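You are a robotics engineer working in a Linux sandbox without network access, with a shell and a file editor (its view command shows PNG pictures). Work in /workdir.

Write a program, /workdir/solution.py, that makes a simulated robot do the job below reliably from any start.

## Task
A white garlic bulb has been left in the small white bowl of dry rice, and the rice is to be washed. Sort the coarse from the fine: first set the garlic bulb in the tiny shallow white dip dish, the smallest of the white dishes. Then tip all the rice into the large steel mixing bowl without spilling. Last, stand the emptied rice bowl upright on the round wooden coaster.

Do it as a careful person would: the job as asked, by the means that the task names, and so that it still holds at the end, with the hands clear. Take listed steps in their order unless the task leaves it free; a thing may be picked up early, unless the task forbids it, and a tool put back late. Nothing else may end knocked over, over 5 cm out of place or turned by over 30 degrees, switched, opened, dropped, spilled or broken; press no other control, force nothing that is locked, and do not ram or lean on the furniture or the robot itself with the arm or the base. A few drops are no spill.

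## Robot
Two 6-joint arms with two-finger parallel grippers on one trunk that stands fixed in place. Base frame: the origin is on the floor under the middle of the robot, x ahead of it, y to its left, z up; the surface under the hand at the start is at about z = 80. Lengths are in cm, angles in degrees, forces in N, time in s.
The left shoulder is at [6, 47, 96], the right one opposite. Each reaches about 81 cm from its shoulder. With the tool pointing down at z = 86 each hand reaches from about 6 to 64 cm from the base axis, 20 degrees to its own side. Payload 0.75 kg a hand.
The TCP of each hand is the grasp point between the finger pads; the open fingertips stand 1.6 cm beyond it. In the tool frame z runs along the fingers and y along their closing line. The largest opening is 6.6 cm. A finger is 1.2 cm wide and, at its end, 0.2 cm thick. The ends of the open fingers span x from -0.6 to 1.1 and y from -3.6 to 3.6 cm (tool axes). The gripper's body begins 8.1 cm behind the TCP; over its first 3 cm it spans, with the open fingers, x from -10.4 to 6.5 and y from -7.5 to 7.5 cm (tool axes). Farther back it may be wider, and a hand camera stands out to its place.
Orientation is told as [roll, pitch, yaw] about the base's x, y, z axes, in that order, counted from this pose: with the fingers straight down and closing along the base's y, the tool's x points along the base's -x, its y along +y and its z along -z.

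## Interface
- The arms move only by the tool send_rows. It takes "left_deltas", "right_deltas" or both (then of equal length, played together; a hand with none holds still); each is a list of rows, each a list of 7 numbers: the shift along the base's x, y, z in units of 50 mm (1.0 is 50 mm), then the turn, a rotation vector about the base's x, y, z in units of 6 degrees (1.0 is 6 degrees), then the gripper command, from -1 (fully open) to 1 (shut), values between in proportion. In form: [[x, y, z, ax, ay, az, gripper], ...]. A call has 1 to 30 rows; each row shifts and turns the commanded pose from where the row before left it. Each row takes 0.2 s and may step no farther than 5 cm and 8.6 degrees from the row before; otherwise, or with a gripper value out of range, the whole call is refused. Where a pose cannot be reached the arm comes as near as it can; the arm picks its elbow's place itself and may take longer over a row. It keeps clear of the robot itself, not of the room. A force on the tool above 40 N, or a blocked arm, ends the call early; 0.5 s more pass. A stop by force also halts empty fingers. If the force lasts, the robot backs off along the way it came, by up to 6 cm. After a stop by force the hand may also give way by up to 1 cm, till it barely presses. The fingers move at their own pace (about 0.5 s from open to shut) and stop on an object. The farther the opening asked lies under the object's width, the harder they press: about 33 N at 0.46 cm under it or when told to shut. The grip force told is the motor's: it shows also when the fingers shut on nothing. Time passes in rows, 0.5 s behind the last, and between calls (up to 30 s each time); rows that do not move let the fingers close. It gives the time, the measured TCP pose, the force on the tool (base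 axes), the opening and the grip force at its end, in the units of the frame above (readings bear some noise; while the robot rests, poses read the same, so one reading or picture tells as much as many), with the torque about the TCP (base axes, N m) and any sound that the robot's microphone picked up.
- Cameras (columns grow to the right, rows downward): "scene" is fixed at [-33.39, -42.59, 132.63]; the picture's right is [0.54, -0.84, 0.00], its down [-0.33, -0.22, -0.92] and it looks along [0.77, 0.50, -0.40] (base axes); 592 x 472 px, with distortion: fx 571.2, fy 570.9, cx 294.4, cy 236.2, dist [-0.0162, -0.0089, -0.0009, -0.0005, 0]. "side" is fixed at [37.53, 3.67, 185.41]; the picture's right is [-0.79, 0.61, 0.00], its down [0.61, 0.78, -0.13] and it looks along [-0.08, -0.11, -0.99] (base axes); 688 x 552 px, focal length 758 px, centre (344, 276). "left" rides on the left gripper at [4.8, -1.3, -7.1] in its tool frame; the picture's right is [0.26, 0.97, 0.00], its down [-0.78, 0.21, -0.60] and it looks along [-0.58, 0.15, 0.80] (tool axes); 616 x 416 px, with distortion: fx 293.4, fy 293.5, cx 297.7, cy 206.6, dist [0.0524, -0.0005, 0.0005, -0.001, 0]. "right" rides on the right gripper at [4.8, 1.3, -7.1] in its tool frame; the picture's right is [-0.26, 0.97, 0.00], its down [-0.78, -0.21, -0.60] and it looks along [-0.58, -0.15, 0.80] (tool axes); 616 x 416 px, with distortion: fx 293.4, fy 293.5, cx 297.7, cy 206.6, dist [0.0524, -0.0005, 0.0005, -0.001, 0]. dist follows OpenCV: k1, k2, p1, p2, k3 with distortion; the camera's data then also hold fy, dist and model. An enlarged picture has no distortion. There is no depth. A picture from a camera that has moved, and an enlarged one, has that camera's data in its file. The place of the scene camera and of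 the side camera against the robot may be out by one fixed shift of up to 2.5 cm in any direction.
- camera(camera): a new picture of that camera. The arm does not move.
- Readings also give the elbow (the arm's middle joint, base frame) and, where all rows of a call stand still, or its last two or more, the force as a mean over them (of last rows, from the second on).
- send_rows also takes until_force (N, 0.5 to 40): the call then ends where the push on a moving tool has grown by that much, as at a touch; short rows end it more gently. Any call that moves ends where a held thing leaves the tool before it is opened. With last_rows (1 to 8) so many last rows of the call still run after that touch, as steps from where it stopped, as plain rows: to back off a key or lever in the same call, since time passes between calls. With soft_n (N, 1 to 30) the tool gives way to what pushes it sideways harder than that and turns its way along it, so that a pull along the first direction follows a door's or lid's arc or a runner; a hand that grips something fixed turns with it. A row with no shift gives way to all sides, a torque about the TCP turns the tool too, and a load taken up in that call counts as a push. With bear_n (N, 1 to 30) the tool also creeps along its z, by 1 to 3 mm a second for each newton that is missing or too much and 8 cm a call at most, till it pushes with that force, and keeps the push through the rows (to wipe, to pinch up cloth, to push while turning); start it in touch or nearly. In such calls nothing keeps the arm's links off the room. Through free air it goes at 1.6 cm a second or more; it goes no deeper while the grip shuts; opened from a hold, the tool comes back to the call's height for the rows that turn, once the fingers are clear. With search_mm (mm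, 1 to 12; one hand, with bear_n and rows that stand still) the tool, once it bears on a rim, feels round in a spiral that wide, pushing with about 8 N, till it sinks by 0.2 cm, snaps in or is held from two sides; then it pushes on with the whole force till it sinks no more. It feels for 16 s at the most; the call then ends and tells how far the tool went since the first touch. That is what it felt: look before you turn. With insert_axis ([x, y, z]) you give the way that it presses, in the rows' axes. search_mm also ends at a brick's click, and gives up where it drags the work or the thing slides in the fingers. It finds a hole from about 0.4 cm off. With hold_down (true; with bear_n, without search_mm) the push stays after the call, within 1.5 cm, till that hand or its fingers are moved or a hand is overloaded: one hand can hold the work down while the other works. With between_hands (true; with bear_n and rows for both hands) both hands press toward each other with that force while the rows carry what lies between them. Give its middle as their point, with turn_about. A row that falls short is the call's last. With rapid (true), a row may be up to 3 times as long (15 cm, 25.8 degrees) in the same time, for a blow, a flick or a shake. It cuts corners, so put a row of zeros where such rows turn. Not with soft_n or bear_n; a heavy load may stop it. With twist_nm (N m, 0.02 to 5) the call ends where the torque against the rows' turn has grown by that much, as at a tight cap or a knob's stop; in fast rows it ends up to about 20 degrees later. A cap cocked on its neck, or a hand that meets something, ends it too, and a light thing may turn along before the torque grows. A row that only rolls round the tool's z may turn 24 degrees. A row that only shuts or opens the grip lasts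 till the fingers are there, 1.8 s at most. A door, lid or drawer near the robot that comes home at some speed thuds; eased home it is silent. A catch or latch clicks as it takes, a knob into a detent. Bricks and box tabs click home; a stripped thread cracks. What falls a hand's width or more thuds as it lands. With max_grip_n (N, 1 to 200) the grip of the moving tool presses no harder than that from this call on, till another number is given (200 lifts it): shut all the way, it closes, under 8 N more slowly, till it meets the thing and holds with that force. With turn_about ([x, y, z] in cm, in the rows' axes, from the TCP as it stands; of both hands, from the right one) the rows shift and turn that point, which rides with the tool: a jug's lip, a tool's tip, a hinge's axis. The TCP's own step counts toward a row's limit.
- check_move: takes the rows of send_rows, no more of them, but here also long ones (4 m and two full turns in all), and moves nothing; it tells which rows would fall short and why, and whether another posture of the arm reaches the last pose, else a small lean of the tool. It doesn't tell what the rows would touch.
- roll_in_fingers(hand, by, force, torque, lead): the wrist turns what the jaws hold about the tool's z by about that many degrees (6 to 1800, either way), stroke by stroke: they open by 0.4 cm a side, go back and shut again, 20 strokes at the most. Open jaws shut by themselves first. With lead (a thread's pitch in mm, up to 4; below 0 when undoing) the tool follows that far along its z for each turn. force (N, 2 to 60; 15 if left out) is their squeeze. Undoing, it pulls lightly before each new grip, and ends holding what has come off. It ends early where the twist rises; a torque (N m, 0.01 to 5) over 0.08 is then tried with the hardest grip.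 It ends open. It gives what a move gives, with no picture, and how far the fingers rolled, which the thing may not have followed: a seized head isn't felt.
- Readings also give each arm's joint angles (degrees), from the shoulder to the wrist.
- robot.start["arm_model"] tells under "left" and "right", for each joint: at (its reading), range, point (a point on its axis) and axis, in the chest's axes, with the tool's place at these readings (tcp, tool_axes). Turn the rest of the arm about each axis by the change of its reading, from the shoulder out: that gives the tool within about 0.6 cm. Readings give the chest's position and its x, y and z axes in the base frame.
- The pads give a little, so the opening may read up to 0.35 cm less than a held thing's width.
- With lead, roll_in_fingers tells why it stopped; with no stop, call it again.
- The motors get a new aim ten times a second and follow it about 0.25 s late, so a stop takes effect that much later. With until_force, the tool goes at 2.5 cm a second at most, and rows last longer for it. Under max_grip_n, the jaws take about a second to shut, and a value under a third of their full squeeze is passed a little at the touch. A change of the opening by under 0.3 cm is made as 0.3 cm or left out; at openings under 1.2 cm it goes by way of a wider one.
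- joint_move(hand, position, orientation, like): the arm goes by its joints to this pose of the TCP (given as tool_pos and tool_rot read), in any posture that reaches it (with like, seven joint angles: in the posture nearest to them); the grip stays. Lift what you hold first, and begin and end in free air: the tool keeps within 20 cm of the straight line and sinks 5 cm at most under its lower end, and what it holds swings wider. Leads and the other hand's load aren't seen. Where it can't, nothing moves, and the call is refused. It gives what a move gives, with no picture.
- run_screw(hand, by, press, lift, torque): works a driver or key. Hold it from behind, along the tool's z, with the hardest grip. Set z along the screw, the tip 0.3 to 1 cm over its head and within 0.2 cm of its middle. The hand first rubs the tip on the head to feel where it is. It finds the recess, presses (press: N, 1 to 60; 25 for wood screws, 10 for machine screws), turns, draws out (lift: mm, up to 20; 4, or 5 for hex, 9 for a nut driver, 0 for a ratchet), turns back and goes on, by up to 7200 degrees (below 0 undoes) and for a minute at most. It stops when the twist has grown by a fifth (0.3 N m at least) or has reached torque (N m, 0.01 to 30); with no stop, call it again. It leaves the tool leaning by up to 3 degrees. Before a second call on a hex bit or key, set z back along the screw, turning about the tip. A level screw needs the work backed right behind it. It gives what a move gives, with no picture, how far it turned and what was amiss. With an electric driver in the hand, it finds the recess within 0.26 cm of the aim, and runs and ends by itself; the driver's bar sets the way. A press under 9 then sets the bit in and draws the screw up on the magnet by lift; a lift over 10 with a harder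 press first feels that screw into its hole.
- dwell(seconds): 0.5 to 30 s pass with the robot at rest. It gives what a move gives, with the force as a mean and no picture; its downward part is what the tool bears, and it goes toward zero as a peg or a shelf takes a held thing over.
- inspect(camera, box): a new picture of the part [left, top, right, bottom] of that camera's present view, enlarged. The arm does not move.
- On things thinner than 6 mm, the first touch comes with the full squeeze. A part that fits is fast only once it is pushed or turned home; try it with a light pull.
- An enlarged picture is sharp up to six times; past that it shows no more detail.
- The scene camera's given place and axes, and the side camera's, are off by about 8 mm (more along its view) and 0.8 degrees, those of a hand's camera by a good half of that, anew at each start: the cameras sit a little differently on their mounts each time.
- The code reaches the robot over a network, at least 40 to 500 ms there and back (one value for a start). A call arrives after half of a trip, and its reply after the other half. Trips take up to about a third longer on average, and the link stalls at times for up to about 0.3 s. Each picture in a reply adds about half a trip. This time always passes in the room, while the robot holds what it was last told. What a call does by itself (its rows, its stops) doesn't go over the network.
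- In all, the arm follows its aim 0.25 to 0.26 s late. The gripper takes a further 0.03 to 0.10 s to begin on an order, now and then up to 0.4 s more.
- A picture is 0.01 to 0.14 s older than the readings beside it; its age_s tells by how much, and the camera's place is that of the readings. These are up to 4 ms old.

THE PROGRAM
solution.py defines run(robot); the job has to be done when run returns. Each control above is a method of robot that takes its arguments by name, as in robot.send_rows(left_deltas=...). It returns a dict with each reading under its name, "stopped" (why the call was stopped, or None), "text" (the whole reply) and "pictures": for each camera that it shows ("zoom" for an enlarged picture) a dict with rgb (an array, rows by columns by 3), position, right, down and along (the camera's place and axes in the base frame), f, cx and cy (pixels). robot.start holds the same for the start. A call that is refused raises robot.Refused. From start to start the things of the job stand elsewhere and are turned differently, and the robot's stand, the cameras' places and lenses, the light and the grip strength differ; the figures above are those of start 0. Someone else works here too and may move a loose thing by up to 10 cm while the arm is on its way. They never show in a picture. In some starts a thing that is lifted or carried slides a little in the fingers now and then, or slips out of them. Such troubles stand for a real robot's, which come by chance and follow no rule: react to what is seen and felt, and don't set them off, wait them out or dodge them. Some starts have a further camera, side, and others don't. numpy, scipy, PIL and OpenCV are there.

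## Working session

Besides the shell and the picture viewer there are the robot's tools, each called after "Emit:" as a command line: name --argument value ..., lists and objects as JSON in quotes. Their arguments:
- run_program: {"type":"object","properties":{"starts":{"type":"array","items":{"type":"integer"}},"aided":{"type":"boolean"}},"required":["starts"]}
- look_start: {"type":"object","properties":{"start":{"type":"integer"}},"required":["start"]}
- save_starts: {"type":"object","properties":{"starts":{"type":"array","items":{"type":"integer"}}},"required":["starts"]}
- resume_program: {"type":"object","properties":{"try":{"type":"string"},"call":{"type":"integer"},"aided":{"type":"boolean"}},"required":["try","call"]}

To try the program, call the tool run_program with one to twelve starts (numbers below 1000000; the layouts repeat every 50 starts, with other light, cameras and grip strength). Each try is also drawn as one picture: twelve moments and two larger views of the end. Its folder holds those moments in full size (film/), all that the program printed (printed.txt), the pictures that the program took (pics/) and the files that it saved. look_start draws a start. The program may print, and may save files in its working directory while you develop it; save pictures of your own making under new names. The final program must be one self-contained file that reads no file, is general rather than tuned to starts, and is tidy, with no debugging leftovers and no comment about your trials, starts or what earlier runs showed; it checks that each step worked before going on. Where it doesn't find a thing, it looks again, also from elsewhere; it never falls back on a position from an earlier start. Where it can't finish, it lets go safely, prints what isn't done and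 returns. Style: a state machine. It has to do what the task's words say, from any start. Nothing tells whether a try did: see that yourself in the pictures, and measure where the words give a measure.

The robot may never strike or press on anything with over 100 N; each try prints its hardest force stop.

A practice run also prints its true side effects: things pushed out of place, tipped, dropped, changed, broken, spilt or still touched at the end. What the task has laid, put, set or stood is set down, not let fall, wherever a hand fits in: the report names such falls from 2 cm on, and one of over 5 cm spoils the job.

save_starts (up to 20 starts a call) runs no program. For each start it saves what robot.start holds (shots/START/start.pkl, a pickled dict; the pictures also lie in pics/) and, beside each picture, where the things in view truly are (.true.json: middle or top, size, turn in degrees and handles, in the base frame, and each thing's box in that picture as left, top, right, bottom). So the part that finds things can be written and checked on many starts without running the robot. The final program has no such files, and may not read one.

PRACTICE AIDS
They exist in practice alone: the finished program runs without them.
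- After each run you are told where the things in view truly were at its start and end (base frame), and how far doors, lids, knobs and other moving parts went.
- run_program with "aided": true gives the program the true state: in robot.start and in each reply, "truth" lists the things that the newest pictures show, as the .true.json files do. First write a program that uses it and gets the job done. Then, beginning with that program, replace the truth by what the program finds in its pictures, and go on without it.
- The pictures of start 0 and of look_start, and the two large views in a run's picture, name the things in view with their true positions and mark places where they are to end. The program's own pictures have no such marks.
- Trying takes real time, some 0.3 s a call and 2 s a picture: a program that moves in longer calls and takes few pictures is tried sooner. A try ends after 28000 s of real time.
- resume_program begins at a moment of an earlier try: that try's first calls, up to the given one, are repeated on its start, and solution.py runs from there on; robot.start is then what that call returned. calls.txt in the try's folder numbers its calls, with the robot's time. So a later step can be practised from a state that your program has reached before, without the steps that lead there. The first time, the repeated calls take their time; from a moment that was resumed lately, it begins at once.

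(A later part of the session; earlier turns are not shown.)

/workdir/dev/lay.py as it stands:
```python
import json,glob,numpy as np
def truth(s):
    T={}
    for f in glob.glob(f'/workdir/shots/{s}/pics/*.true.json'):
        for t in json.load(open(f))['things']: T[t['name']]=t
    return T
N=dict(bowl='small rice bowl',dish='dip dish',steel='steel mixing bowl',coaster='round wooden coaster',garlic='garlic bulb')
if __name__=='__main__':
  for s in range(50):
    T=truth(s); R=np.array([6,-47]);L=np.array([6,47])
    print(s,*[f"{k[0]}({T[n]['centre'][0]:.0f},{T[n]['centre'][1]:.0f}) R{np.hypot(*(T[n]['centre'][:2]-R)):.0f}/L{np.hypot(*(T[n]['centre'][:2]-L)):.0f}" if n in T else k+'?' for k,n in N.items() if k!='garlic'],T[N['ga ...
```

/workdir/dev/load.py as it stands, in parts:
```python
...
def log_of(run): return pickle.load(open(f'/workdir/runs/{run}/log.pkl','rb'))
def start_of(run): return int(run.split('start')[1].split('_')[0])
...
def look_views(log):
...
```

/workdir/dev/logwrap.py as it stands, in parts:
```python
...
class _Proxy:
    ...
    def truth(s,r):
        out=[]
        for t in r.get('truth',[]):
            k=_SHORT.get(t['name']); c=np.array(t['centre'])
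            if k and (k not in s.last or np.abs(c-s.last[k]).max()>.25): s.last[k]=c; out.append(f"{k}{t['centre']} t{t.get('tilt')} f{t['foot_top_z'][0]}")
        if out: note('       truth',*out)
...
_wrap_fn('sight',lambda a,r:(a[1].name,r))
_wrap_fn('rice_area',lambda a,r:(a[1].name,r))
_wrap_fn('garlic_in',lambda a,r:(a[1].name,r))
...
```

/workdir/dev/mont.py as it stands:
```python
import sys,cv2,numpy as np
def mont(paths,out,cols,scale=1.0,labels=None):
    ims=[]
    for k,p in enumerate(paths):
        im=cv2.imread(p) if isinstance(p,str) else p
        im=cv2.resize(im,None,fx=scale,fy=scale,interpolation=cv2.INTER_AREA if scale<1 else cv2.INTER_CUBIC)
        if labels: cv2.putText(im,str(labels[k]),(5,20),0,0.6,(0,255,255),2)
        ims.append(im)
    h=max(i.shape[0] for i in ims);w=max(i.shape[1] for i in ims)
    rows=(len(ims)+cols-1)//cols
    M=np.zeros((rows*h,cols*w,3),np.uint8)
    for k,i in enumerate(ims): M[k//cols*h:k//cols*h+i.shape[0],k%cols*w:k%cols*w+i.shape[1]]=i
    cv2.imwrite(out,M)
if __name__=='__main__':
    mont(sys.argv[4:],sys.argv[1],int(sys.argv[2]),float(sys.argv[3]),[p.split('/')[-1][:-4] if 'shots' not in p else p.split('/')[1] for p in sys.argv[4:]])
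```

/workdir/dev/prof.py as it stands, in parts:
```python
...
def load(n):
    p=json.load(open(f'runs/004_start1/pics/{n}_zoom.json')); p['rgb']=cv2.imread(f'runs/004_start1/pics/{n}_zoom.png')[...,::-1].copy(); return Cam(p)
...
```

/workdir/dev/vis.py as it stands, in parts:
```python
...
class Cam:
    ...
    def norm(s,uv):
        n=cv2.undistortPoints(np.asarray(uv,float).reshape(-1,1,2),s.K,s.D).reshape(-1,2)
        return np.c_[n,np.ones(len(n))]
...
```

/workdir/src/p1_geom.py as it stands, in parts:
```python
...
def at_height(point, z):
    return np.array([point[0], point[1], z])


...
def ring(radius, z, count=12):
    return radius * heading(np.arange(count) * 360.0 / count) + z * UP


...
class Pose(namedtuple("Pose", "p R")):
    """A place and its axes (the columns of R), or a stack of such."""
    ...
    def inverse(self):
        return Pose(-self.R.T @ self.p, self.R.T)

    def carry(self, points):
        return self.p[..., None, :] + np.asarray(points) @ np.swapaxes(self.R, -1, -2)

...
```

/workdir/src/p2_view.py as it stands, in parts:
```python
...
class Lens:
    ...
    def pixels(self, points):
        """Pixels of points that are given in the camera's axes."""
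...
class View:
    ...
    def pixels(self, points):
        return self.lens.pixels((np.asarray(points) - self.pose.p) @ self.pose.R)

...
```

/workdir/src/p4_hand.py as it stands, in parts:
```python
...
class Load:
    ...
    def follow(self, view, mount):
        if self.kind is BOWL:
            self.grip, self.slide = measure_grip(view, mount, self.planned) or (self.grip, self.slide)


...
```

View /tmp/m.png

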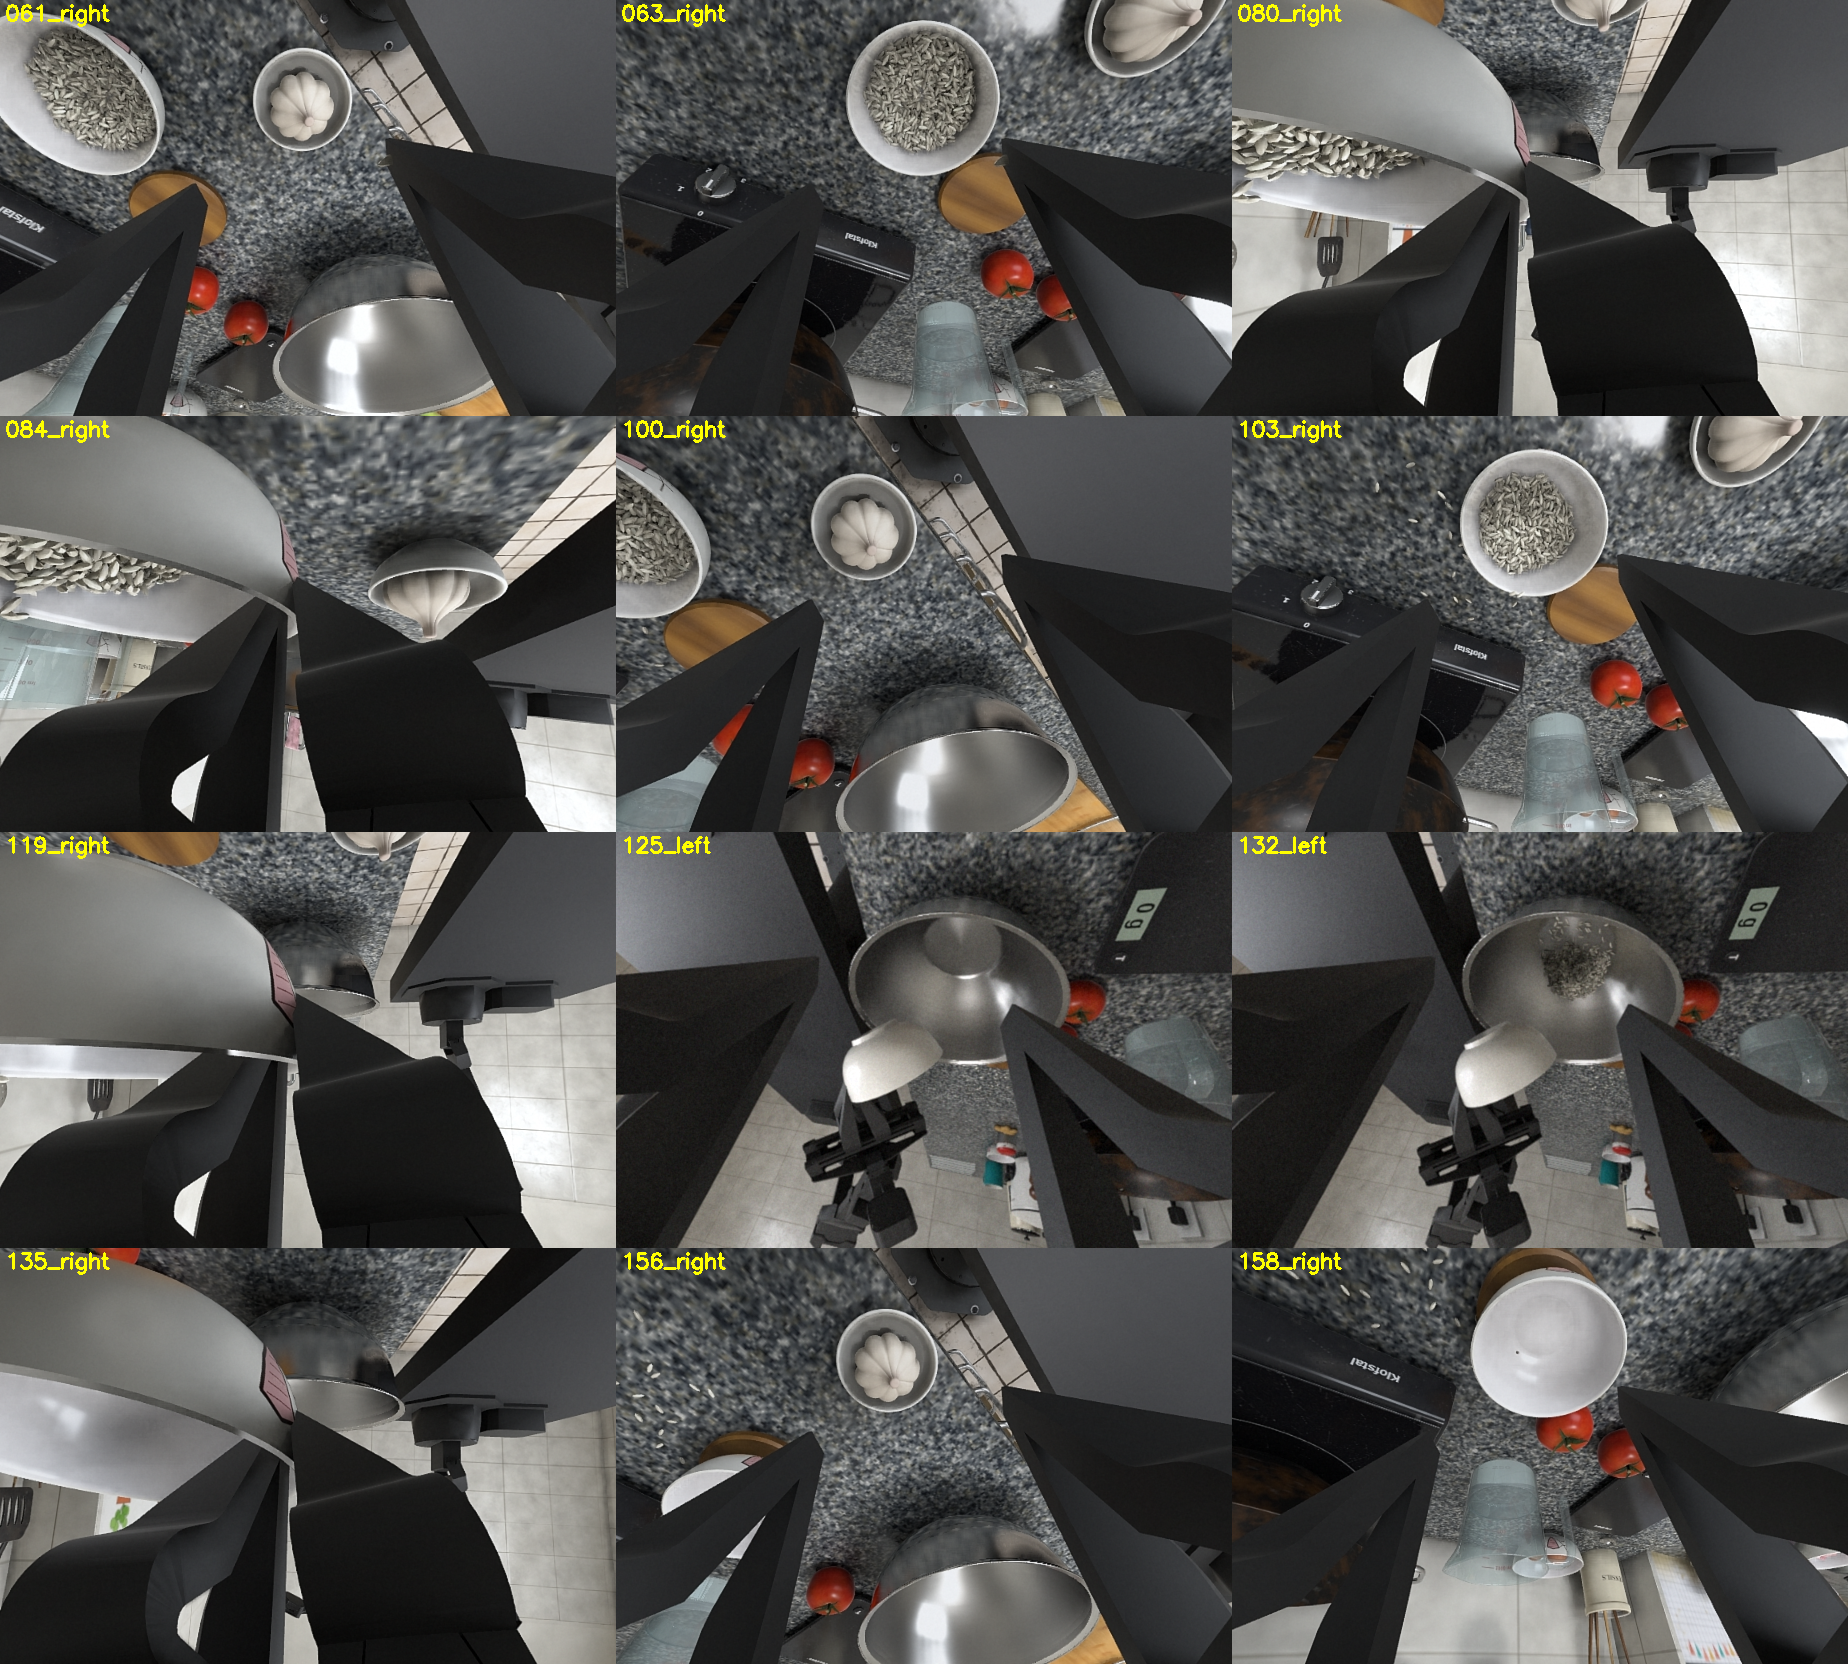

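```bash
cd /workdir/runs/017_start39 && python3 -c "
import cv2,numpy as np
n=['05_101s','06_129s','07_154s']
ims=[cv2.imread('film/'+x+'.png') for x in n]; print(ims[0].shape)
h,w=ims[0].shape[:2]
a=np.hstack([cv2.resize(i[int(h*.55):, int(w*.42):int(w*.92)],(616,444),interpolation=cv2.INTER_CUBIC) for i in ims])
b=np.hstack([cv2.imread('pics/'+x+'.png') for x in ['070_right','078_right','080_right']])
c=np.hstack([cv2.imread('pics/'+x+'.png') for x in ['109_right','116_right','119_right']])
cv2.imwrite('/tmp/m.png',np.vstack([a,b,c]))"
```

```text
(400, 640, 3)
```

View /tmp/m.png

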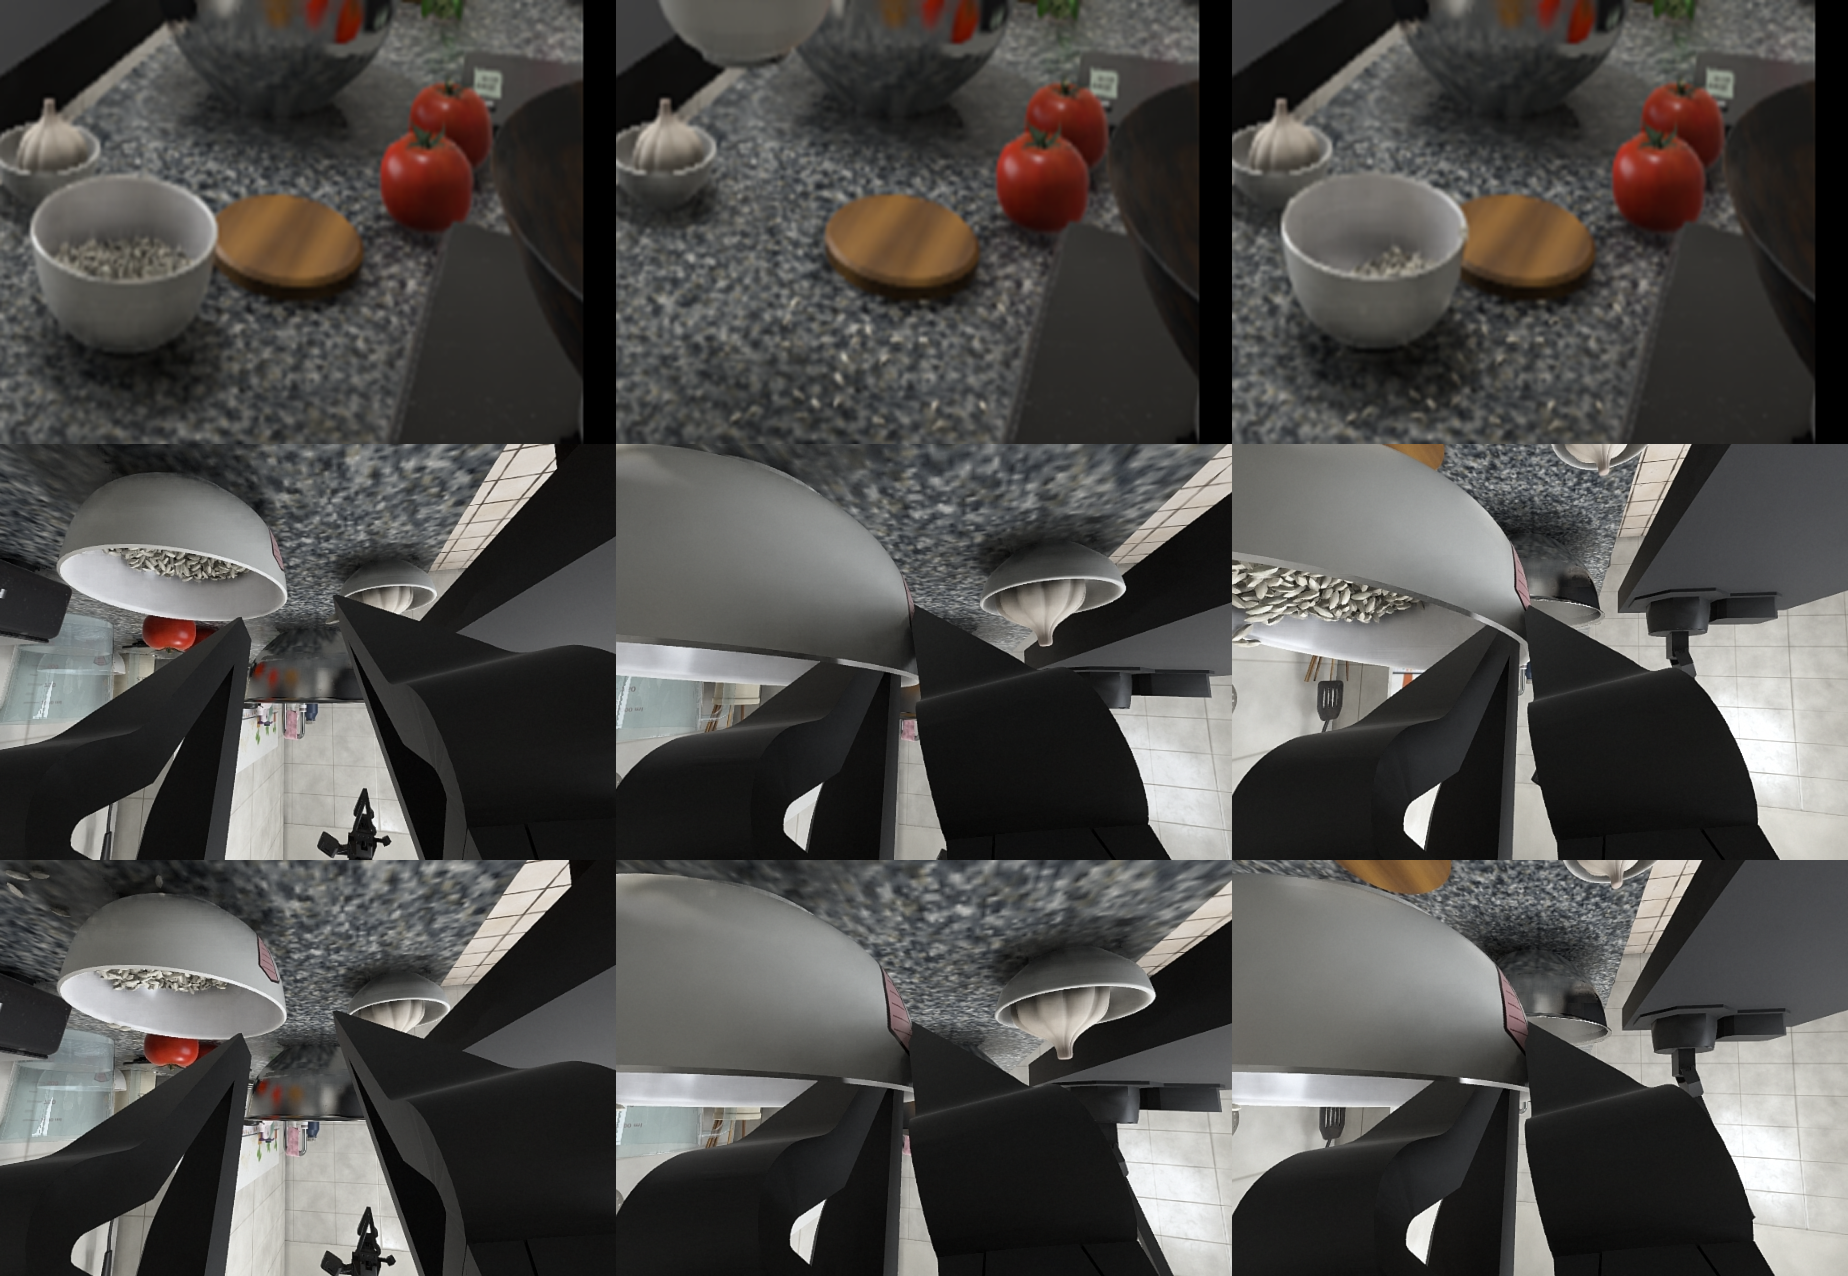

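```bash
cd /workdir && cat dev/t_slide.py dev/load.py; for r in runs/01[5-7]_*; do echo -n "$(basename $r): "; sed -n '/STATE take_bowl/,$p' $r/notes.txt | grep -E "^  #[0-9]+ [0-9.]+ [rl] " | awk '{for(i=1;i<=NF;i++) if($i=="w" && $(i+2)>25) printf "%s ", $(i+1)}' | tr ' ' '\n' | uniq | tr '\n' ' '; grep -o "lean -\?[0-9]*" $r/notes.txt | tr '\n' ' '; echo; done
```

```text
from load import *
for run in sys.argv[1:]:
    log=log_of(run); corr={}; ref=None; out=[]; k=0; reads={}
    for n,e,r in log:
        if n not in('view','survey','start','mark'): k+=1
        if n=='view' and e['located'] and e['side'] in reads:
            t=Pose(*e['tool']); rd=reads[e['side']]; corr[e['side']]=(t.p-rd.p,t.R@rd.R.T)
        if n=='send_rows':
            s='left' if 'left_deltas' in e else 'right'
            reads[s]=rd=Pose(np.array(r[s+'_tool_pos']),Rotation.from_euler('xyz',r[s+'_tool_rot'],degrees=True).as_matrix()@TOOL_DOWN)
            w=r[s+'_width']; name='small rice bowl' if .05<w<1.2 else 'garlic bulb' if 4<w<6.2 and r[s+'_finger_force']>8 else None
            T=[t for t in r.get('truth',[]) if t['name']==name and t['centre'][1]<50]
            if r[s+'_finger_force']<5 and w<6.5: ref=None
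            if T and s in corr:
                tool=Pose(rd.p+corr[s][0],corr[s][1]@rd.R); d=tool.inverse().carry([T[0]['centre']])[0]
                if ref is None: ref=d; out.append(f'\n  {name[:6]} F{r[s+"_finger_force"]:.0f}:')
                out.append(f'{k}:{d[2]-ref[2]:.1f}')
    print(run,' '.join(out))
import sys,pickle,glob,os,time
sys.path.insert(0,'/workdir/dev')
for _f in sorted(glob.glob('/workdir/src/p[0-6]*.py')): exec(compile(open(_f).read(),_f,'exec'))
from lay import truth,N
from mont import mont
def log_of(run): return pickle.load(open(f'/workdir/runs/{run}/log.pkl','rb'))
def start_of(run): return int(run.split('start')[1].split('_')[0])
def mkview(pic,e):
    v=View(pic,Pose(*e['pose'])); v.clear=np.unpackbits(e['clear'])[:v.grey.size].reshape(v.grey.shape); v.e=e; v.located=e.get("located",True); return v
def survey_views(log):
    out=[]
    for n,e,r in log:
        if n=='survey':
            pic=dict(log[0][2]['pictures'][e['side']]); pic['rgb']=e['rgb']; out.append(mkview(pic,e))
    return out
def look_views(log):
    out=[];k=0
    for i,(n,e,r) in enumerate(log):
        if n not in('view','survey','start','mark'): k+=1
        if n=='view':
            j=i-1
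            while log[j][0]!='camera': j-=1
            v=mkview(log[j][2]['pictures'][e['side']],e); v.n=k; v.truth={t['name']:t for t in log[j][2].get('truth',[])}; out.append(v)
    return out
015_start10: 0.26 0.29 0.26 0.24 0.26 lean -25 
015_start4: lean -45 
015_start6: 0.43 0.40 0.36 0.40 0.36 0.40 lean -45 lean -45 
015_start9: 0.46 0.45 0.44 lean -45 
016_start11: 0.42 lean 45 
016_start12: 0.26 0.24 0.26 0.24 lean -35 
016_start13: 0.32 0.29 0.27 0.29 lean -35 
016_start14: 0.36 0.34 0.31 0.27 lean -45 
016_start15: 0.37 0.27 0.24 0.27 0.24 lean -25 
016_start16: 0.29 0.24 0.26 0.24 0.26 0.34 0.36 0.38 lean -25 
016_start17: 0.34 lean 35 
016_start18: 0.32 0.29 0.25 0.22 0.25 lean 35 
016_start19: 0.42 0.40 lean 35 
016_start20: 0.40 0.39 0.35 0.34 0.35 0.36 0.35 lean -25 
016_start21: 0.30 lean -35 
016_start22: 0.37 0.26 0.22 lean -25 
017_start12: 0.31 0.34 0.31 0.29 0.31 lean -45 lean -45 
017_start14: 0.39 0.29 0.27 0.29 0.26 0.24 0.22 0.24 0.22 0.42 0.36 0.27 lean -45 lean -45 
017_start16: 0.29 0.24 0.26 0.24 0.29 0.24 lean -25 lean -25 
017_start22: 0.41 lean -45 
017_start23: 0.53 0.37 0.48 0.46 0.42 0.40 0.42 lean 45 lean 45 
017_start26: 0.34 0.31 0.26 0.23 lean -45 
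017_start32: 0.53 0.49 lean -45 
017_start39: 0.52 0.50 0.41 0.39 0.34 0.29 0.28 0.27 0.25 lean -45 lean -45 
017_start44: 0.39 0.38 0.35 0.34 0.30 0.31 0.26 0.25 0.26 0.29 lean 45 lean 35 
017_start46: 0.45 0.40 0.38 0.35 0.38 0.35 0.38 0.40 0.38 0.35 lean 35 lean 45 
017_start6: 0.46 0.43 0.46 0.43 0.40 0.43 0.40 0.36 0.46 0.43 lean -45 lean -35 lean -45 
017_start9: 0.49 0.48 0.47 lean -45 
```

```bash
cd /workdir && for s in 16 23 12 14 6 46 44; do echo "== $s"; grep -E "STATE|EXC|measure_grip|rice_area|sight|set_down" runs/017_start$s/notes.txt | sed -n '/take_garlic/,$p' | sed 's/STATE /\n/; s/  */ /g' | tr -d '\n' | sed 's/measure_grip/mg/g; s/sight//g; s/rice_area/ra/g' | cut -c1-1500; echo; done
```

```text
== 16
take_garlicput_garlic  dip dish [ 27.04 -10.31 80. ]review  dip dish [ 27.01 -10.25 80. ]  rice bowl [ 39.92 -26.97 80. ] ra rice bowl 32.00take_bowl mg 0.72put_back mg 0.75 set_down [ 0.27 0.47 -0.21]review  dip dish [ 27.01 -10.26 80. ]  rice bowl [ 40.95 -26.54 80. ] ra rice bowl 31.84take_bowl mg -0.07 mg -0.09pour  steel bowl [33.6 11.2 80. ] ra steel bowl 95.80stand_bowl mg 0.58 mg 0.58  coaster [ 46.93 -14.95 80. ] mg 0.58 set_down [0.13 0.26 0.22]review  dip dish [ 27.01 -10.25 80. ]  rice bowl [ 47.47 -14.71 81.4 ] ra rice bowl 0.00finish

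== 23
take_garlicput_garlic  dip dish [29.08 -6.04 80. ]review  dip dish [29.07 -6. 80. ]  rice bowl [ 39.47 -22.18 80. ] ra rice bowl 31.62take_bowl mg 0.68put_back mg 0.68 set_down [ 0.3 0.06 -0.2 ]review  dip dish [29.07 -6. 80. ]  rice bowl [ 41.12 -21.9 80. ] ra rice bowl 31.92take_bowl mg 0.35 mg 0.35pour  steel bowl [36.6 22.2 80. ] ra steel bowl 90.58stand_bowl mg 0.05 mg 0.49  coaster [ 46.43 -10.12 80. ] mg 0.49 set_down [ 0.14 -0.02 -0.24]review  dip dish [29.07 -6. 80. ]  rice bowl [ 47.19 -10.19 81.4 ] ra rice bowl 0.00finish

== 12
take_garlicput_garlic  dip dish [ 28.11 -10.16 80. ]review  dip dish [ 28.14 -10.21 80. ]  rice bowl [ 40.08 -21.78 80. ] ra rice bowl 31.24take_bowl mg 0.30 mg 0.28pour  steel bowl [36.2 19.4 80. ] ra steel bowl 20.31put_back mg 0.30 set_down [ 0.18 0.05 -0.34]review  dip dish [ 28.14 -10.2 80. ]  rice bowl [ 40.07 -21.55 80. ] ra rice bowl 0.00take_bowl mg 0.26 mg 0.21stand_bowl mg 0.21 mg 0.16  coaster [ 46.88 -10.06 80. ] mg 0.21 set_down [-0. 0.21 -0.26]review  dip dish [ 28.13 -10.2 80. ]  rice bowl [46.66 -9.8 81.4 ] ra rice bowl 0.00finish  steel bowl [36. 19.4 80. ] ra steel bowl 82.51

== 14
take_garlicput_garlic  dip dish [33.51 -5.94 80. ]review  dip dish [33.51 -5.96 80. ]  rice bowl [ 39.96 -22.21 80. ] ra rice bowl 31.96take_bowl mg -0.09 mg -0.09pour  steel bowl [36.4 21. 80. ] ra steel bowl 3.94put_back mg 1.42 set_down [-0.03 0.36 0.1 ]review  dip dish [33.51 -5.95 80. ]  rice bowl [ 40.88 -21.64 80. ] ra rice bowl 0.35take_bowl mg -0.02 mg 0.75stand_bowl mg 0.89 mg 0.86  coaster [ 46.96 -10.27 80. ] mg 0.86 set_down [-0.04 0.28 -0.02]review  dip dish [33.51 -5.95 80. ]  rice bowl [47.16 -9.66 81.4 ] ra rice bowl 0.17finish  steel bowl [36.2 21. 80. ] ra steel bowl 75.43

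== 6
take_garlicput_garlic  dip dish [32.5 -5.44 80. ]review  dip dish [32.49 -5.44 80. ]  rice bowl [ 44.37 -17.75 80. ] ra rice bowl 31.97take_bowl mg -0.65 mg -0.19pour  steel bowl None  steel bowl None  steel bowl Noneput_back mg 0.02 set_down [-0.09 0.46 -0.17]review  steel bowl [41.2 24.4 80. ]  dip dish [32.49 -5.44 80. ]  rice bowl [ 41.89 -12.66 80. ]  rice bowl [ 41.89 -12.62 80. ] ra rice bowl 31.99take_bowl mg 0.02 mg 0.02pour  steel bowl None  steel bowl [41.4 23.8 80. ] ra steel bowl Nonestand_bowl mg 0.07 mg 0.05  coaster None mg -0.02  coaster Noneput_back mg -0.05 set_down [ 0.17 -0.1 -0.08]review  coaster [47.95 -2.57 80. ]  dip dish [32.49 -5.45 80. ]  rice bowl [ 42.37 -12.88 80. ] ra rice bowl 0.00take_bowl mg -0.68 mg -0.16stand_bowl mg -0.44 mg -0.16  coaster [47.88 -2.7 80. ] mg 0.12 set_down [ 0.21 -0.08 -0.29]review  dip dish [32.49 -5.44 80. ]  rice bowl [48.08 -2.6 81.4 ] ra rice bowl 0.00finish  steel bowl [41. 24.4 80. ] ra steel bowl 85.14

== 46
take_garlicput_garlic  dip dish [33. 4. 80.]review  dip dish [33.06 3.94 80. ]  rice bowl [ 40.17 -11.95 80. ] ra rice bowl 31.28take_bowl mg -0.09 mg -0.14pour  steel bowl [38. 25.8 80. ] ra steel bowl 5.32put_back mg -0.37 set_down [ 0.01 -0.21 0.26]review  dip dish [33.06 3.93 80. ]  rice bowl [ 40.28 -12.89 80. ] ra rice bowl 0.21take_bowl mg 0.12 mg -0.00stand_bowl mg -0.33 mg 0.09  coaster [47.09 0.12 80. ] mg 0.16 set_down [ 0.08 -0.07 -0.27]review  dip dish [33.05 3.94 80. ]  rice bowl [47.71 -0.33 81.4 ] ra rice bowl 0.36finish  steel bowl [38.2 26.6 80. ] ra steel bowl 73.45

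== 44
take_garlicput_garlic  dip dish [27.99 -0.43 80. ]review  dip dish [28.03 -0.43 80. ]  rice bowl [ 39.89 -17.19 80. ] ra rice bowl 31.64take_bowl mg 0.07 mg 0.05pour  steel bowl None  steel bowl [37.6 21.4 80. ] ra steel bowl 48.75stand_bowl mg -0.68 mg -0.63  coaster [46.87 -5.19 80. ] mg -0.63 set_down [0.27 0.06 0.68]review  dip dish [28.04 -0.43 80. ]  rice bowl [48.57 -5.06 81.4 ] ra rice bowl 0.00take_bowl mg -0.05 mg -0.02stand_bowl mg -0.19 mg -0.30  coaster [46.89 -4.99 80. ] mg -0.30 set_down [ 0. -0.25 0.27]review  dip dish [28.04 -0.47 80. ]  rice bowl [47.08 -5.3 81.4 ] ra rice bowl 0.00finish
```

```bash
cd /workdir/dev && python3 t_slide.py 017_start39 017_start16 017_start23 017_start14 017_start44 017_start6 017_start46 | grep -v garlic; for s in 16 23; do grep -n "look\|measure_grip" ../runs/017_start$s/notes.txt | grep -A1 measure_grip | cut -c1-60 | head -8; done; cat > /tmp/a.py <<'E'
from load import *
ims=[];lab=[]
for run in sys.argv[1:]:
    log=log_of(run); V=look_views(log); txt=open(f'/workdir/runs/{run}/notes.txt').read().split('\n')
    ns=[int(txt[i+1].split()[0][1:]) for i,l in enumerate(txt) if 'measure_grip' in l]
    for v in V:
        if v.n in ns[:4]: ims.append(v.rgb[...,::-1].astype(np.uint8).copy()); lab.append(f'{run} {v.n}')
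mont(ims,'/tmp/m.png',4,0.7,lab)
E
cp /tmp/a.py t_mg.py; python3 t_mg.py 017_start16 017_start23 017_start14 017_start44
```

```text
017_start39 
  small  F33: 58:0.0 59:0.2 61:1.9 63:1.9 64:1.8 66:1.7 67:1.8 68:1.7 69:1.7 70:1.7 71:1.6 72:1.6 
  small  F33: 89:0.0 90:0.1 92:0.2 94:-0.1 95:0.0 96:-0.1 99:-0.3 100:-0.3 102:0.2 105:1.0 107:0.7 109:1.3 111:1.0 112:1.1 113:1.1 114:1.1 115:1.0 116:1.0 117:0.9 118:0.9
017_start16 
  small  F27: 56:0.0 57:1.0 59:0.9 61:0.9 62:0.9 63:0.9 64:0.9 65:0.9 66:0.7 67:0.6 68:0.6 
  small  F27: 85:0.0 86:0.2 88:0.2 90:0.3 91:0.4 92:0.4 95:0.2 96:0.4 98:0.4 101:0.5 103:0.8 105:0.6 107:0.7 108:1.1 109:1.1 110:1.0 111:1.0 112:0.9 113:0.9
017_start23 
  small  F34: 56:0.0 57:0.7 59:0.6 61:0.7 62:0.7 63:0.7 64:0.6 65:0.7 66:0.6 67:0.6 68:0.5 
  small  F33: 85:0.0 86:0.1 88:0.0 90:1.3 91:1.3 92:1.3 95:1.5 96:1.3 98:1.3 101:0.4 103:0.8 105:0.3 107:0.4 108:0.4 109:0.3 110:0.3 111:0.3 112:0.3 113:0.3 114:0.3
017_start14 
  small  F33: 56:0.0 57:-0.0 59:-0.1 61:0.9 62:0.9 63:0.9 66:1.3 67:1.2 69:1.5 72:2.3 73:2.3 74:2.2 76:2.1 77:2.1 78:2.2 79:2.2 80:2.0 81:1.8 82:1.8 
  small  F33: 99:0.0 100:0.0 102:1.7 104:1.7 106:1.5 108:1.7 110:1.6 111:1.6 112:1.5 113:1.6 114:1.5 115:1.4 116:1.3 117:1.4
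017_start44 
  small  F33: 56:0.0 57:-0.0 59:-0.3 61:0.6 62:0.6 63:0.6 68:0.8 69:0.8 71:0.6 74:0.9 76:0.7 78:1.1 80:0.7 81:0.7 82:0.7 83:0.7 84:0.7 85:0.6 
  small  F34: 103:0.0 104:0.0 106:0.0 108:0.1 110:0.2 112:-0.0 114:-0.1 115:-0.1 116:-0.1 117:-0.0 118:-0.1 119:-0.1 120:-0.1
017_start6 
  small  F29: 58:0.0 59:-0.1 61:0.1 63:0.5 64:0.6 65:0.6 75:0.2 76:0.1 77:0.1 79:0.3 80:0.3 81:0.2 82:0.2 83:0.2 84:0.2 85:0.2 86:0.2 
  small  F29: 109:0.0 110:-0.1 112:-0.1 114:0.7 115:0.7 116:0.7 121:0.8 122:0.8 124:0.6 127:0.3 129:-0.2 131:-0.1 133:-0.3 134:-0.3 136:-0.1 137:-0.2 138:-0.2 139:-0.1 140:-0.1 141:-0.2 142:-0.2 143:-0.2 
  small  F29: 164:0.0 165:0.0 167:0.1 169:0.6 171:-0.2 173:0.6 175:0.6 176:0.5 177:0.6 178:0.6 179:0.5 180:0.6 181:0.6 182:0.5
017_start46 
  small  F28: 61:0.0 62:-0.0 64:0.0 66:0.2 67:0.2 70:0.0 71:-0.0 73:0.1 76:0.1 77:0.1 78:0.1 80:0.1 81:0.1 82:0.0 83:-0.0 84:0.0 85:-0.1 86:-0.1 
  small  F28: 105:0.0 106:-0.0 108:-0.0 110:0.1 112:0.1 114:0.1 116:0.1 117:0.0 118:0.1 119:0.0 120:0.0 121:0.0 122:0.0 123:0.0
90:     measure_grip 0.72
91:  #58 look r True tool [ 36.66 -22.75  88.65] shift [ 0.1
95:     measure_grip 0.75
96:  #60 look r True tool [ 36.32 -22.76  89.17] shift [ 0.2
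--
138:     measure_grip -0.07
139:  #87 look r True tool [ 37.46 -22.15  88.37] shift [ 0.
142:     measure_grip -0.09
90:     measure_grip 0.68
91:  #58 look r True tool [ 39.13 -27.38  88.69] shift [ 0.3
95:     measure_grip 0.68
96:  #60 look r True tool [ 38.61 -27.84  88.8 ] shift [ 0.2
--
138:     measure_grip 0.35
139:  #87 look r True tool [ 40.67 -27.5   88.1 ] shift [ 0.
142:     measure_grip 0.35
```

View /tmp/m.png

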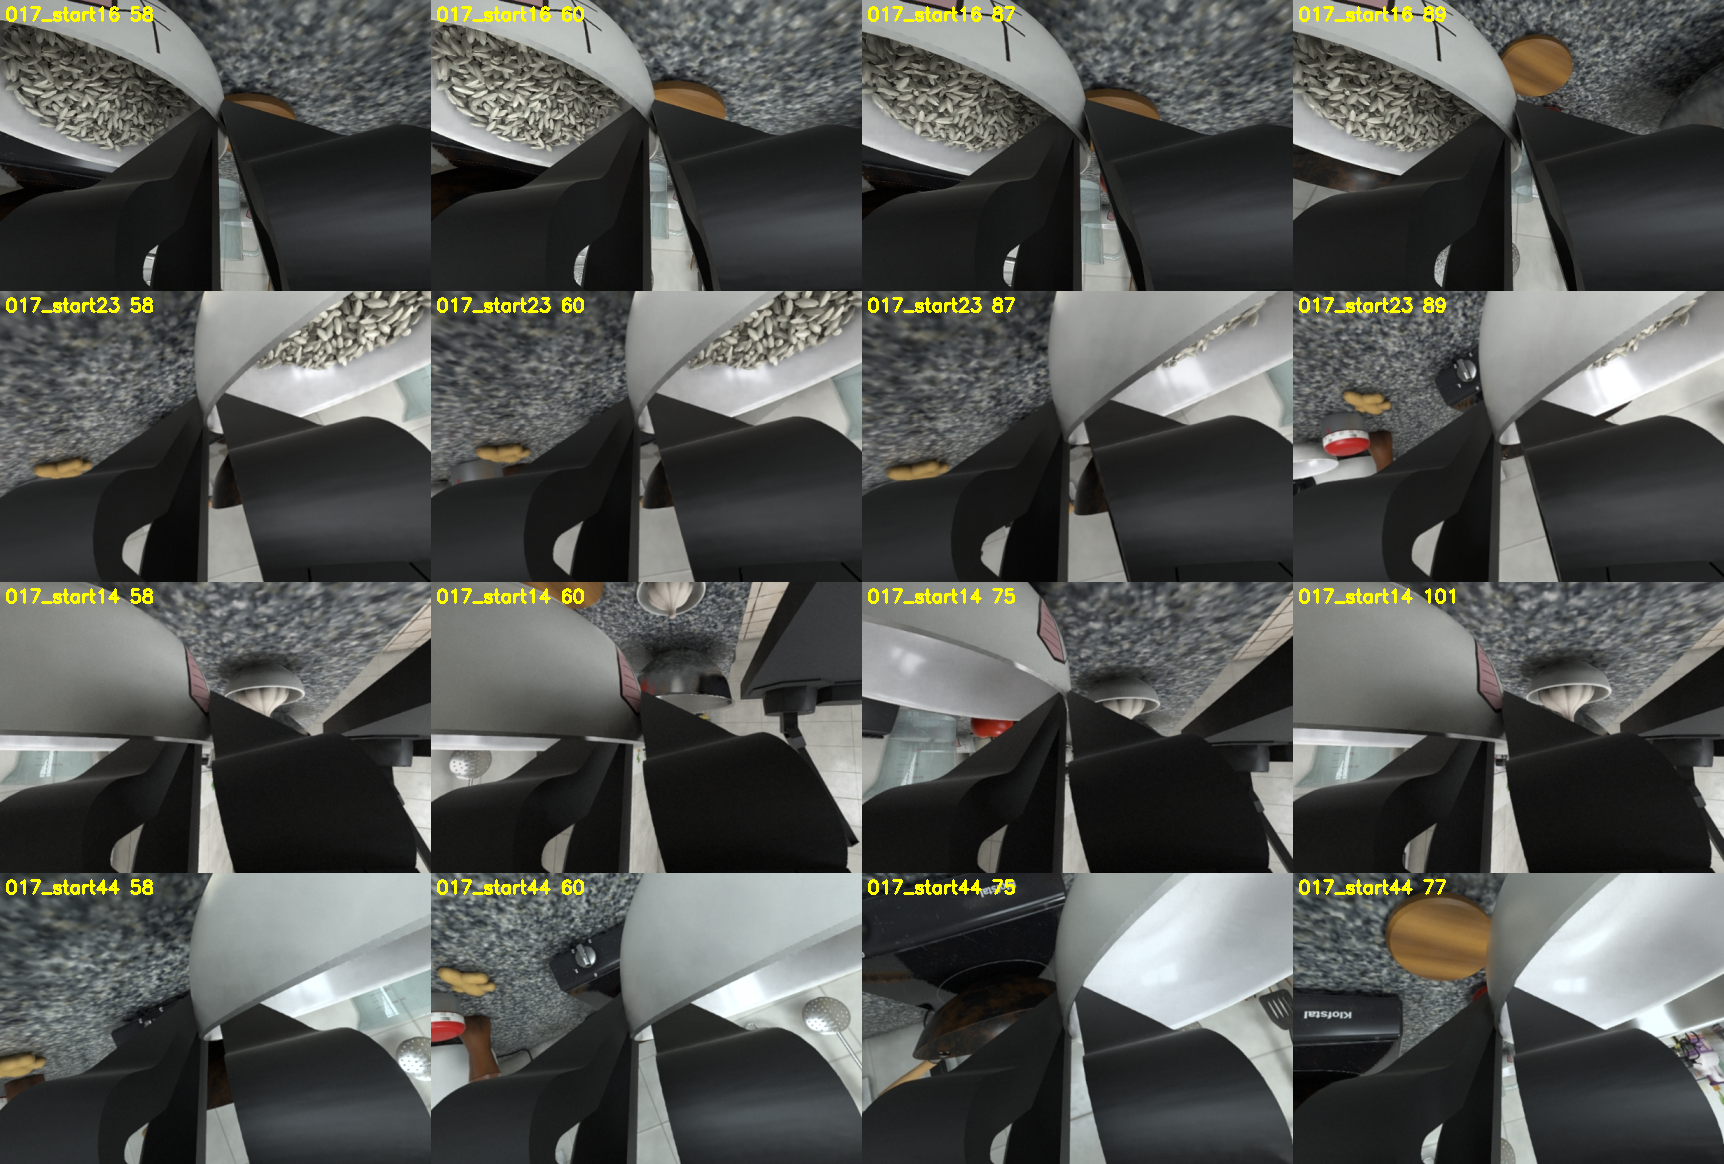

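```bash
cd /workdir/dev && cat > t_sl2.py <<'E'
from load import *
np.set_printoptions(precision=1,suppress=True,floatmode='fixed',sign=' ')
for run in sys.argv[1:]:
    log=log_of(run); k=0; ref=None; out=[]; w={}
    last=None
    for i,(n,e,r) in enumerate(log):
        if n not in('view','survey','start','mark'): k+=1
        if n=='send_rows':
            s='left' if 'left_deltas' in e else 'right'; w[s]=(r[s+'_width'],r[s+'_finger_force'])
            if w[s][1]<5 and w[s][0]<6.5 and ref is not None and s==ref[1]: ref=None; out.append('|')
        if n=='view' and e['located'] and e['side'] in w and .05<w[e['side']][0]<1.2:
            j=i-1
            while log[j][0]!='camera': j-=1
            T=[t for t in log[j][2].get('truth',[]) if t['name']=='small rice bowl' and t['centre'][1]<50]
            if not T: continue
            tool=Pose(*e['tool']); d=tool.inverse().carry([T[0]['centre']])[0]
            if ref is None: ref=(d,e['side']); out.append(f'lean{np.degrees(np.arccos(-tool.R[2,2])):.0f} {d}')
            elif np.linalg.norm(d-ref[0])>0.45: out.append(f'#{k}{d-ref[0]}'); ref=(d,e['side'])
    print(run[:3]+run[9:],*out)
E
python3 t_sl2.py $(cd ../runs; ls -d 01[4-7]_*); python3 - <<'E'
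import pickle
l=pickle.load(open('/workdir/runs/017_start39/log.pkl','rb'))
print([t for t in l[0][2]['truth'] if t['name']=='small rice bowl'])
print([r['text'] for n,e,r in l if n=='send_rows' and r['time_s']==126.5][0][:1500])
E
```

```text
01410 lean27 [ 1.5 -5.0  3.4] |
0142 lean38 [ 2.0 -4.9  2.8] #71[ 0.1  0.0  0.5] |
0144 lean49 [ 2.0 -4.9  2.6] #70[-0.5 -0.1  0.5] |
0145 lean38 [ 2.0 -4.9  2.8] |
0146 lean45 [ 1.9 -4.3  1.9] #146[-0.5  0.1  0.4] |
0149 lean47 [ 2.3 -4.7  2.7] |
01510 lean28 [ 1.2 -5.1  3.2] |
0154 lean48 [ 2.2 -5.0  3.4] |
0156 lean46 [ 1.8 -4.5  1.9] | lean46 [ 2.4 -4.2  2.0] #120[-0.5  0.2  0.5] #122[ 0.4 -0.1 -0.3] |
0159 lean47 [ 2.2 -4.7  2.4] |
01611 lean46 [ 2.4  4.8  2.4] |
01612 lean38 [ 2.2 -4.7  2.6] |
01613 lean39 [ 1.6 -5.0  2.7] |
01614 lean49 [ 2.1 -4.8  2.4] #74[-0.3  0.1  0.5] |
01615 lean28 [ 1.4 -4.8  3.4] #71[ 0.3  0.1  0.5] |
01616 lean27 [ 1.7 -4.9  4.2] #73[ 1.3  0.2  0.8] |
01617 lean36 [ 1.9  4.8  3.1] |
01618 lean37 [ 1.5  5.1  3.1] #71[ 0.5  0.1  0.4] |
01619 lean37 [ 1.9  5.0  2.8] |
01620 lean28 [ 2.0 -4.6  2.9] |
01621 lean37 [ 1.6 -5.1  2.9] |
01622 lean28 [ 1.4 -4.9  2.9] #72[ 0.7  0.0  1.0] |
01712 lean47 [ 2.5 -4.7  2.0] | lean47 [ 2.5 -4.7  1.8] |
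01714 lean46 [ 2.1 -4.7  2.1] #75[ 1.4  0.1  2.2] | lean46 [ 2.2 -4.6  2.2] #103[ 0.1  0.1  1.8] |
01716 lean28 [ 1.8 -4.9  4.1] | lean28 [ 1.6 -4.8  3.2] #102[ 0.3 -0.1  0.4] |
01722 lean47 [ 2.6 -4.9  1.9] |
01723 lean47 [ 2.1  5.3  3.5] | lean47 [ 2.3  5.1  2.6] #104[-0.1 -0.3  0.4] |
01726 lean47 [ 2.2 -4.9  2.3] #73[ 0.2  0.1  1.0] #75[ 0.2  0.0  0.7] |
01732 lean46 [ 2.7 -5.0  2.2] |
01739 lean46 [ 2.6 -4.4  1.8] #62[ 0.2  0.0  1.5] | lean46 [ 2.4 -4.6  1.7] #106[-0.3  0.1  0.9] |
01744 lean46 [ 2.2  5.1  2.0] #77[-0.6 -0.2  0.9] | lean36 [ 2.0  5.1  2.7] |
01746 lean35 [ 1.6  4.8  2.6] | lean45 [ 2.1  4.7  1.8] |
0176 lean44 [ 1.9 -4.5  1.8] | lean35 [ 1.8 -4.4  2.5] #128[-0.9  0.2  0.2] #130[ 0.4 -0.2 -0.2] | lean45 [ 2.0 -4.6  1.6] #170[-1.0  0.5  0.1] #172[ 0.8 -0.3 -0.1] #174[-0.3  0.2  0.3] |
0179 lean47 [ 2.2 -4.6  2.3] |
[{'name': 'small rice bowl', 'centre': [40.0, -17.0, 82.8], 'size': [11.6, 11.6, 5.7], 'yaw': -90.0, 'tilt': 0, 'foot_top_z': [80.0, 85.7]}]
time_s: 126.5
left_tool_pos: [29.03, 50.09, 117.19]
left_tool_rot: [-3.0, 2.3, 1.5]
left_ft_force: [1.7, -0.2, 0.1]
left_mean force: [0.97, 0.14, -0.05]
left_ft_torque: [0.0, 0.02, -0.01]
left_width: 6.59
left_finger_force: 0.0
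left_joint angles: [-9.9, -18.4, 0.0, 87.4, 2.9, 113.8, -7.3]
left_elbow: [2.3, 46.3, 126.3]
right_tool_pos: [30.77, -18.79, 100.81]
right_tool_rot: [-12.1, -45.1, 98.6]
right_ft_force: [1.0, 2.8, -9.3]
right_mean force: [0.89, 2.18, -10.65]
right_ft_torque: [0.14, -0.07, -0.3]
right_width: 0.41
right_finger_force: 32.4
right_joint angles: [31.5, -12.9, 0.0, 126.4, 51.0, 45.6, -92.4]
right_elbow: [5.19, -47.5, 126.59]
right joints allow a turn about the tool's z of: [260.0, -80.0]
chest position: [-0.01, -0.0, 96.0]
chest axes: [[1.0, 0.0, 0.0], [0.0, 1.0, 0.0], [0.0, 0.0, 1.0]]
```

```bash
cd /workdir/dev && cat > t_wv.py <<'E'
from load import *
ims=[];lab=[]
for run in sys.argv[1:]:
    log=log_of(run); V=look_views(log); txt=open(f'/workdir/runs/{run}/notes.txt').read().split('\n')
    ns={int(txt[i-1].split()[0][1:]):l.split()[-1] for i,l in enumerate(txt) if 'rice_area steel' in l and 'look' in txt[i-1]}
    S=at_height(truth(start_of(run)%50)[N['steel']]['centre'],80)
    for v in V:
        if v.n in ns:
            im=v.rgb[...,::-1].astype(np.uint8).copy(); cs,_=cv2.findContours(1-v.clear,cv2.RETR_LIST,cv2.CHAIN_APPROX_NONE); cv2.drawContours(im,cs,-1,(0,0,255),1)
            for r,z in((13.1,12.5),(7.2,1)):
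                for u in v.pixels(S+ring(r,z,40)): cv2.circle(im,tuple(int(a) for a in u),1,(0,255,0),-1)
            ims.append(im); lab.append(f'{run} {v.n} {v.located} {ns[v.n]}')
mont(ims,'/tmp/m.png',3,1,lab)
E
python3 t_wv.py $(cd ../runs; ls -d 017_*)
```

```text
(no output)
```

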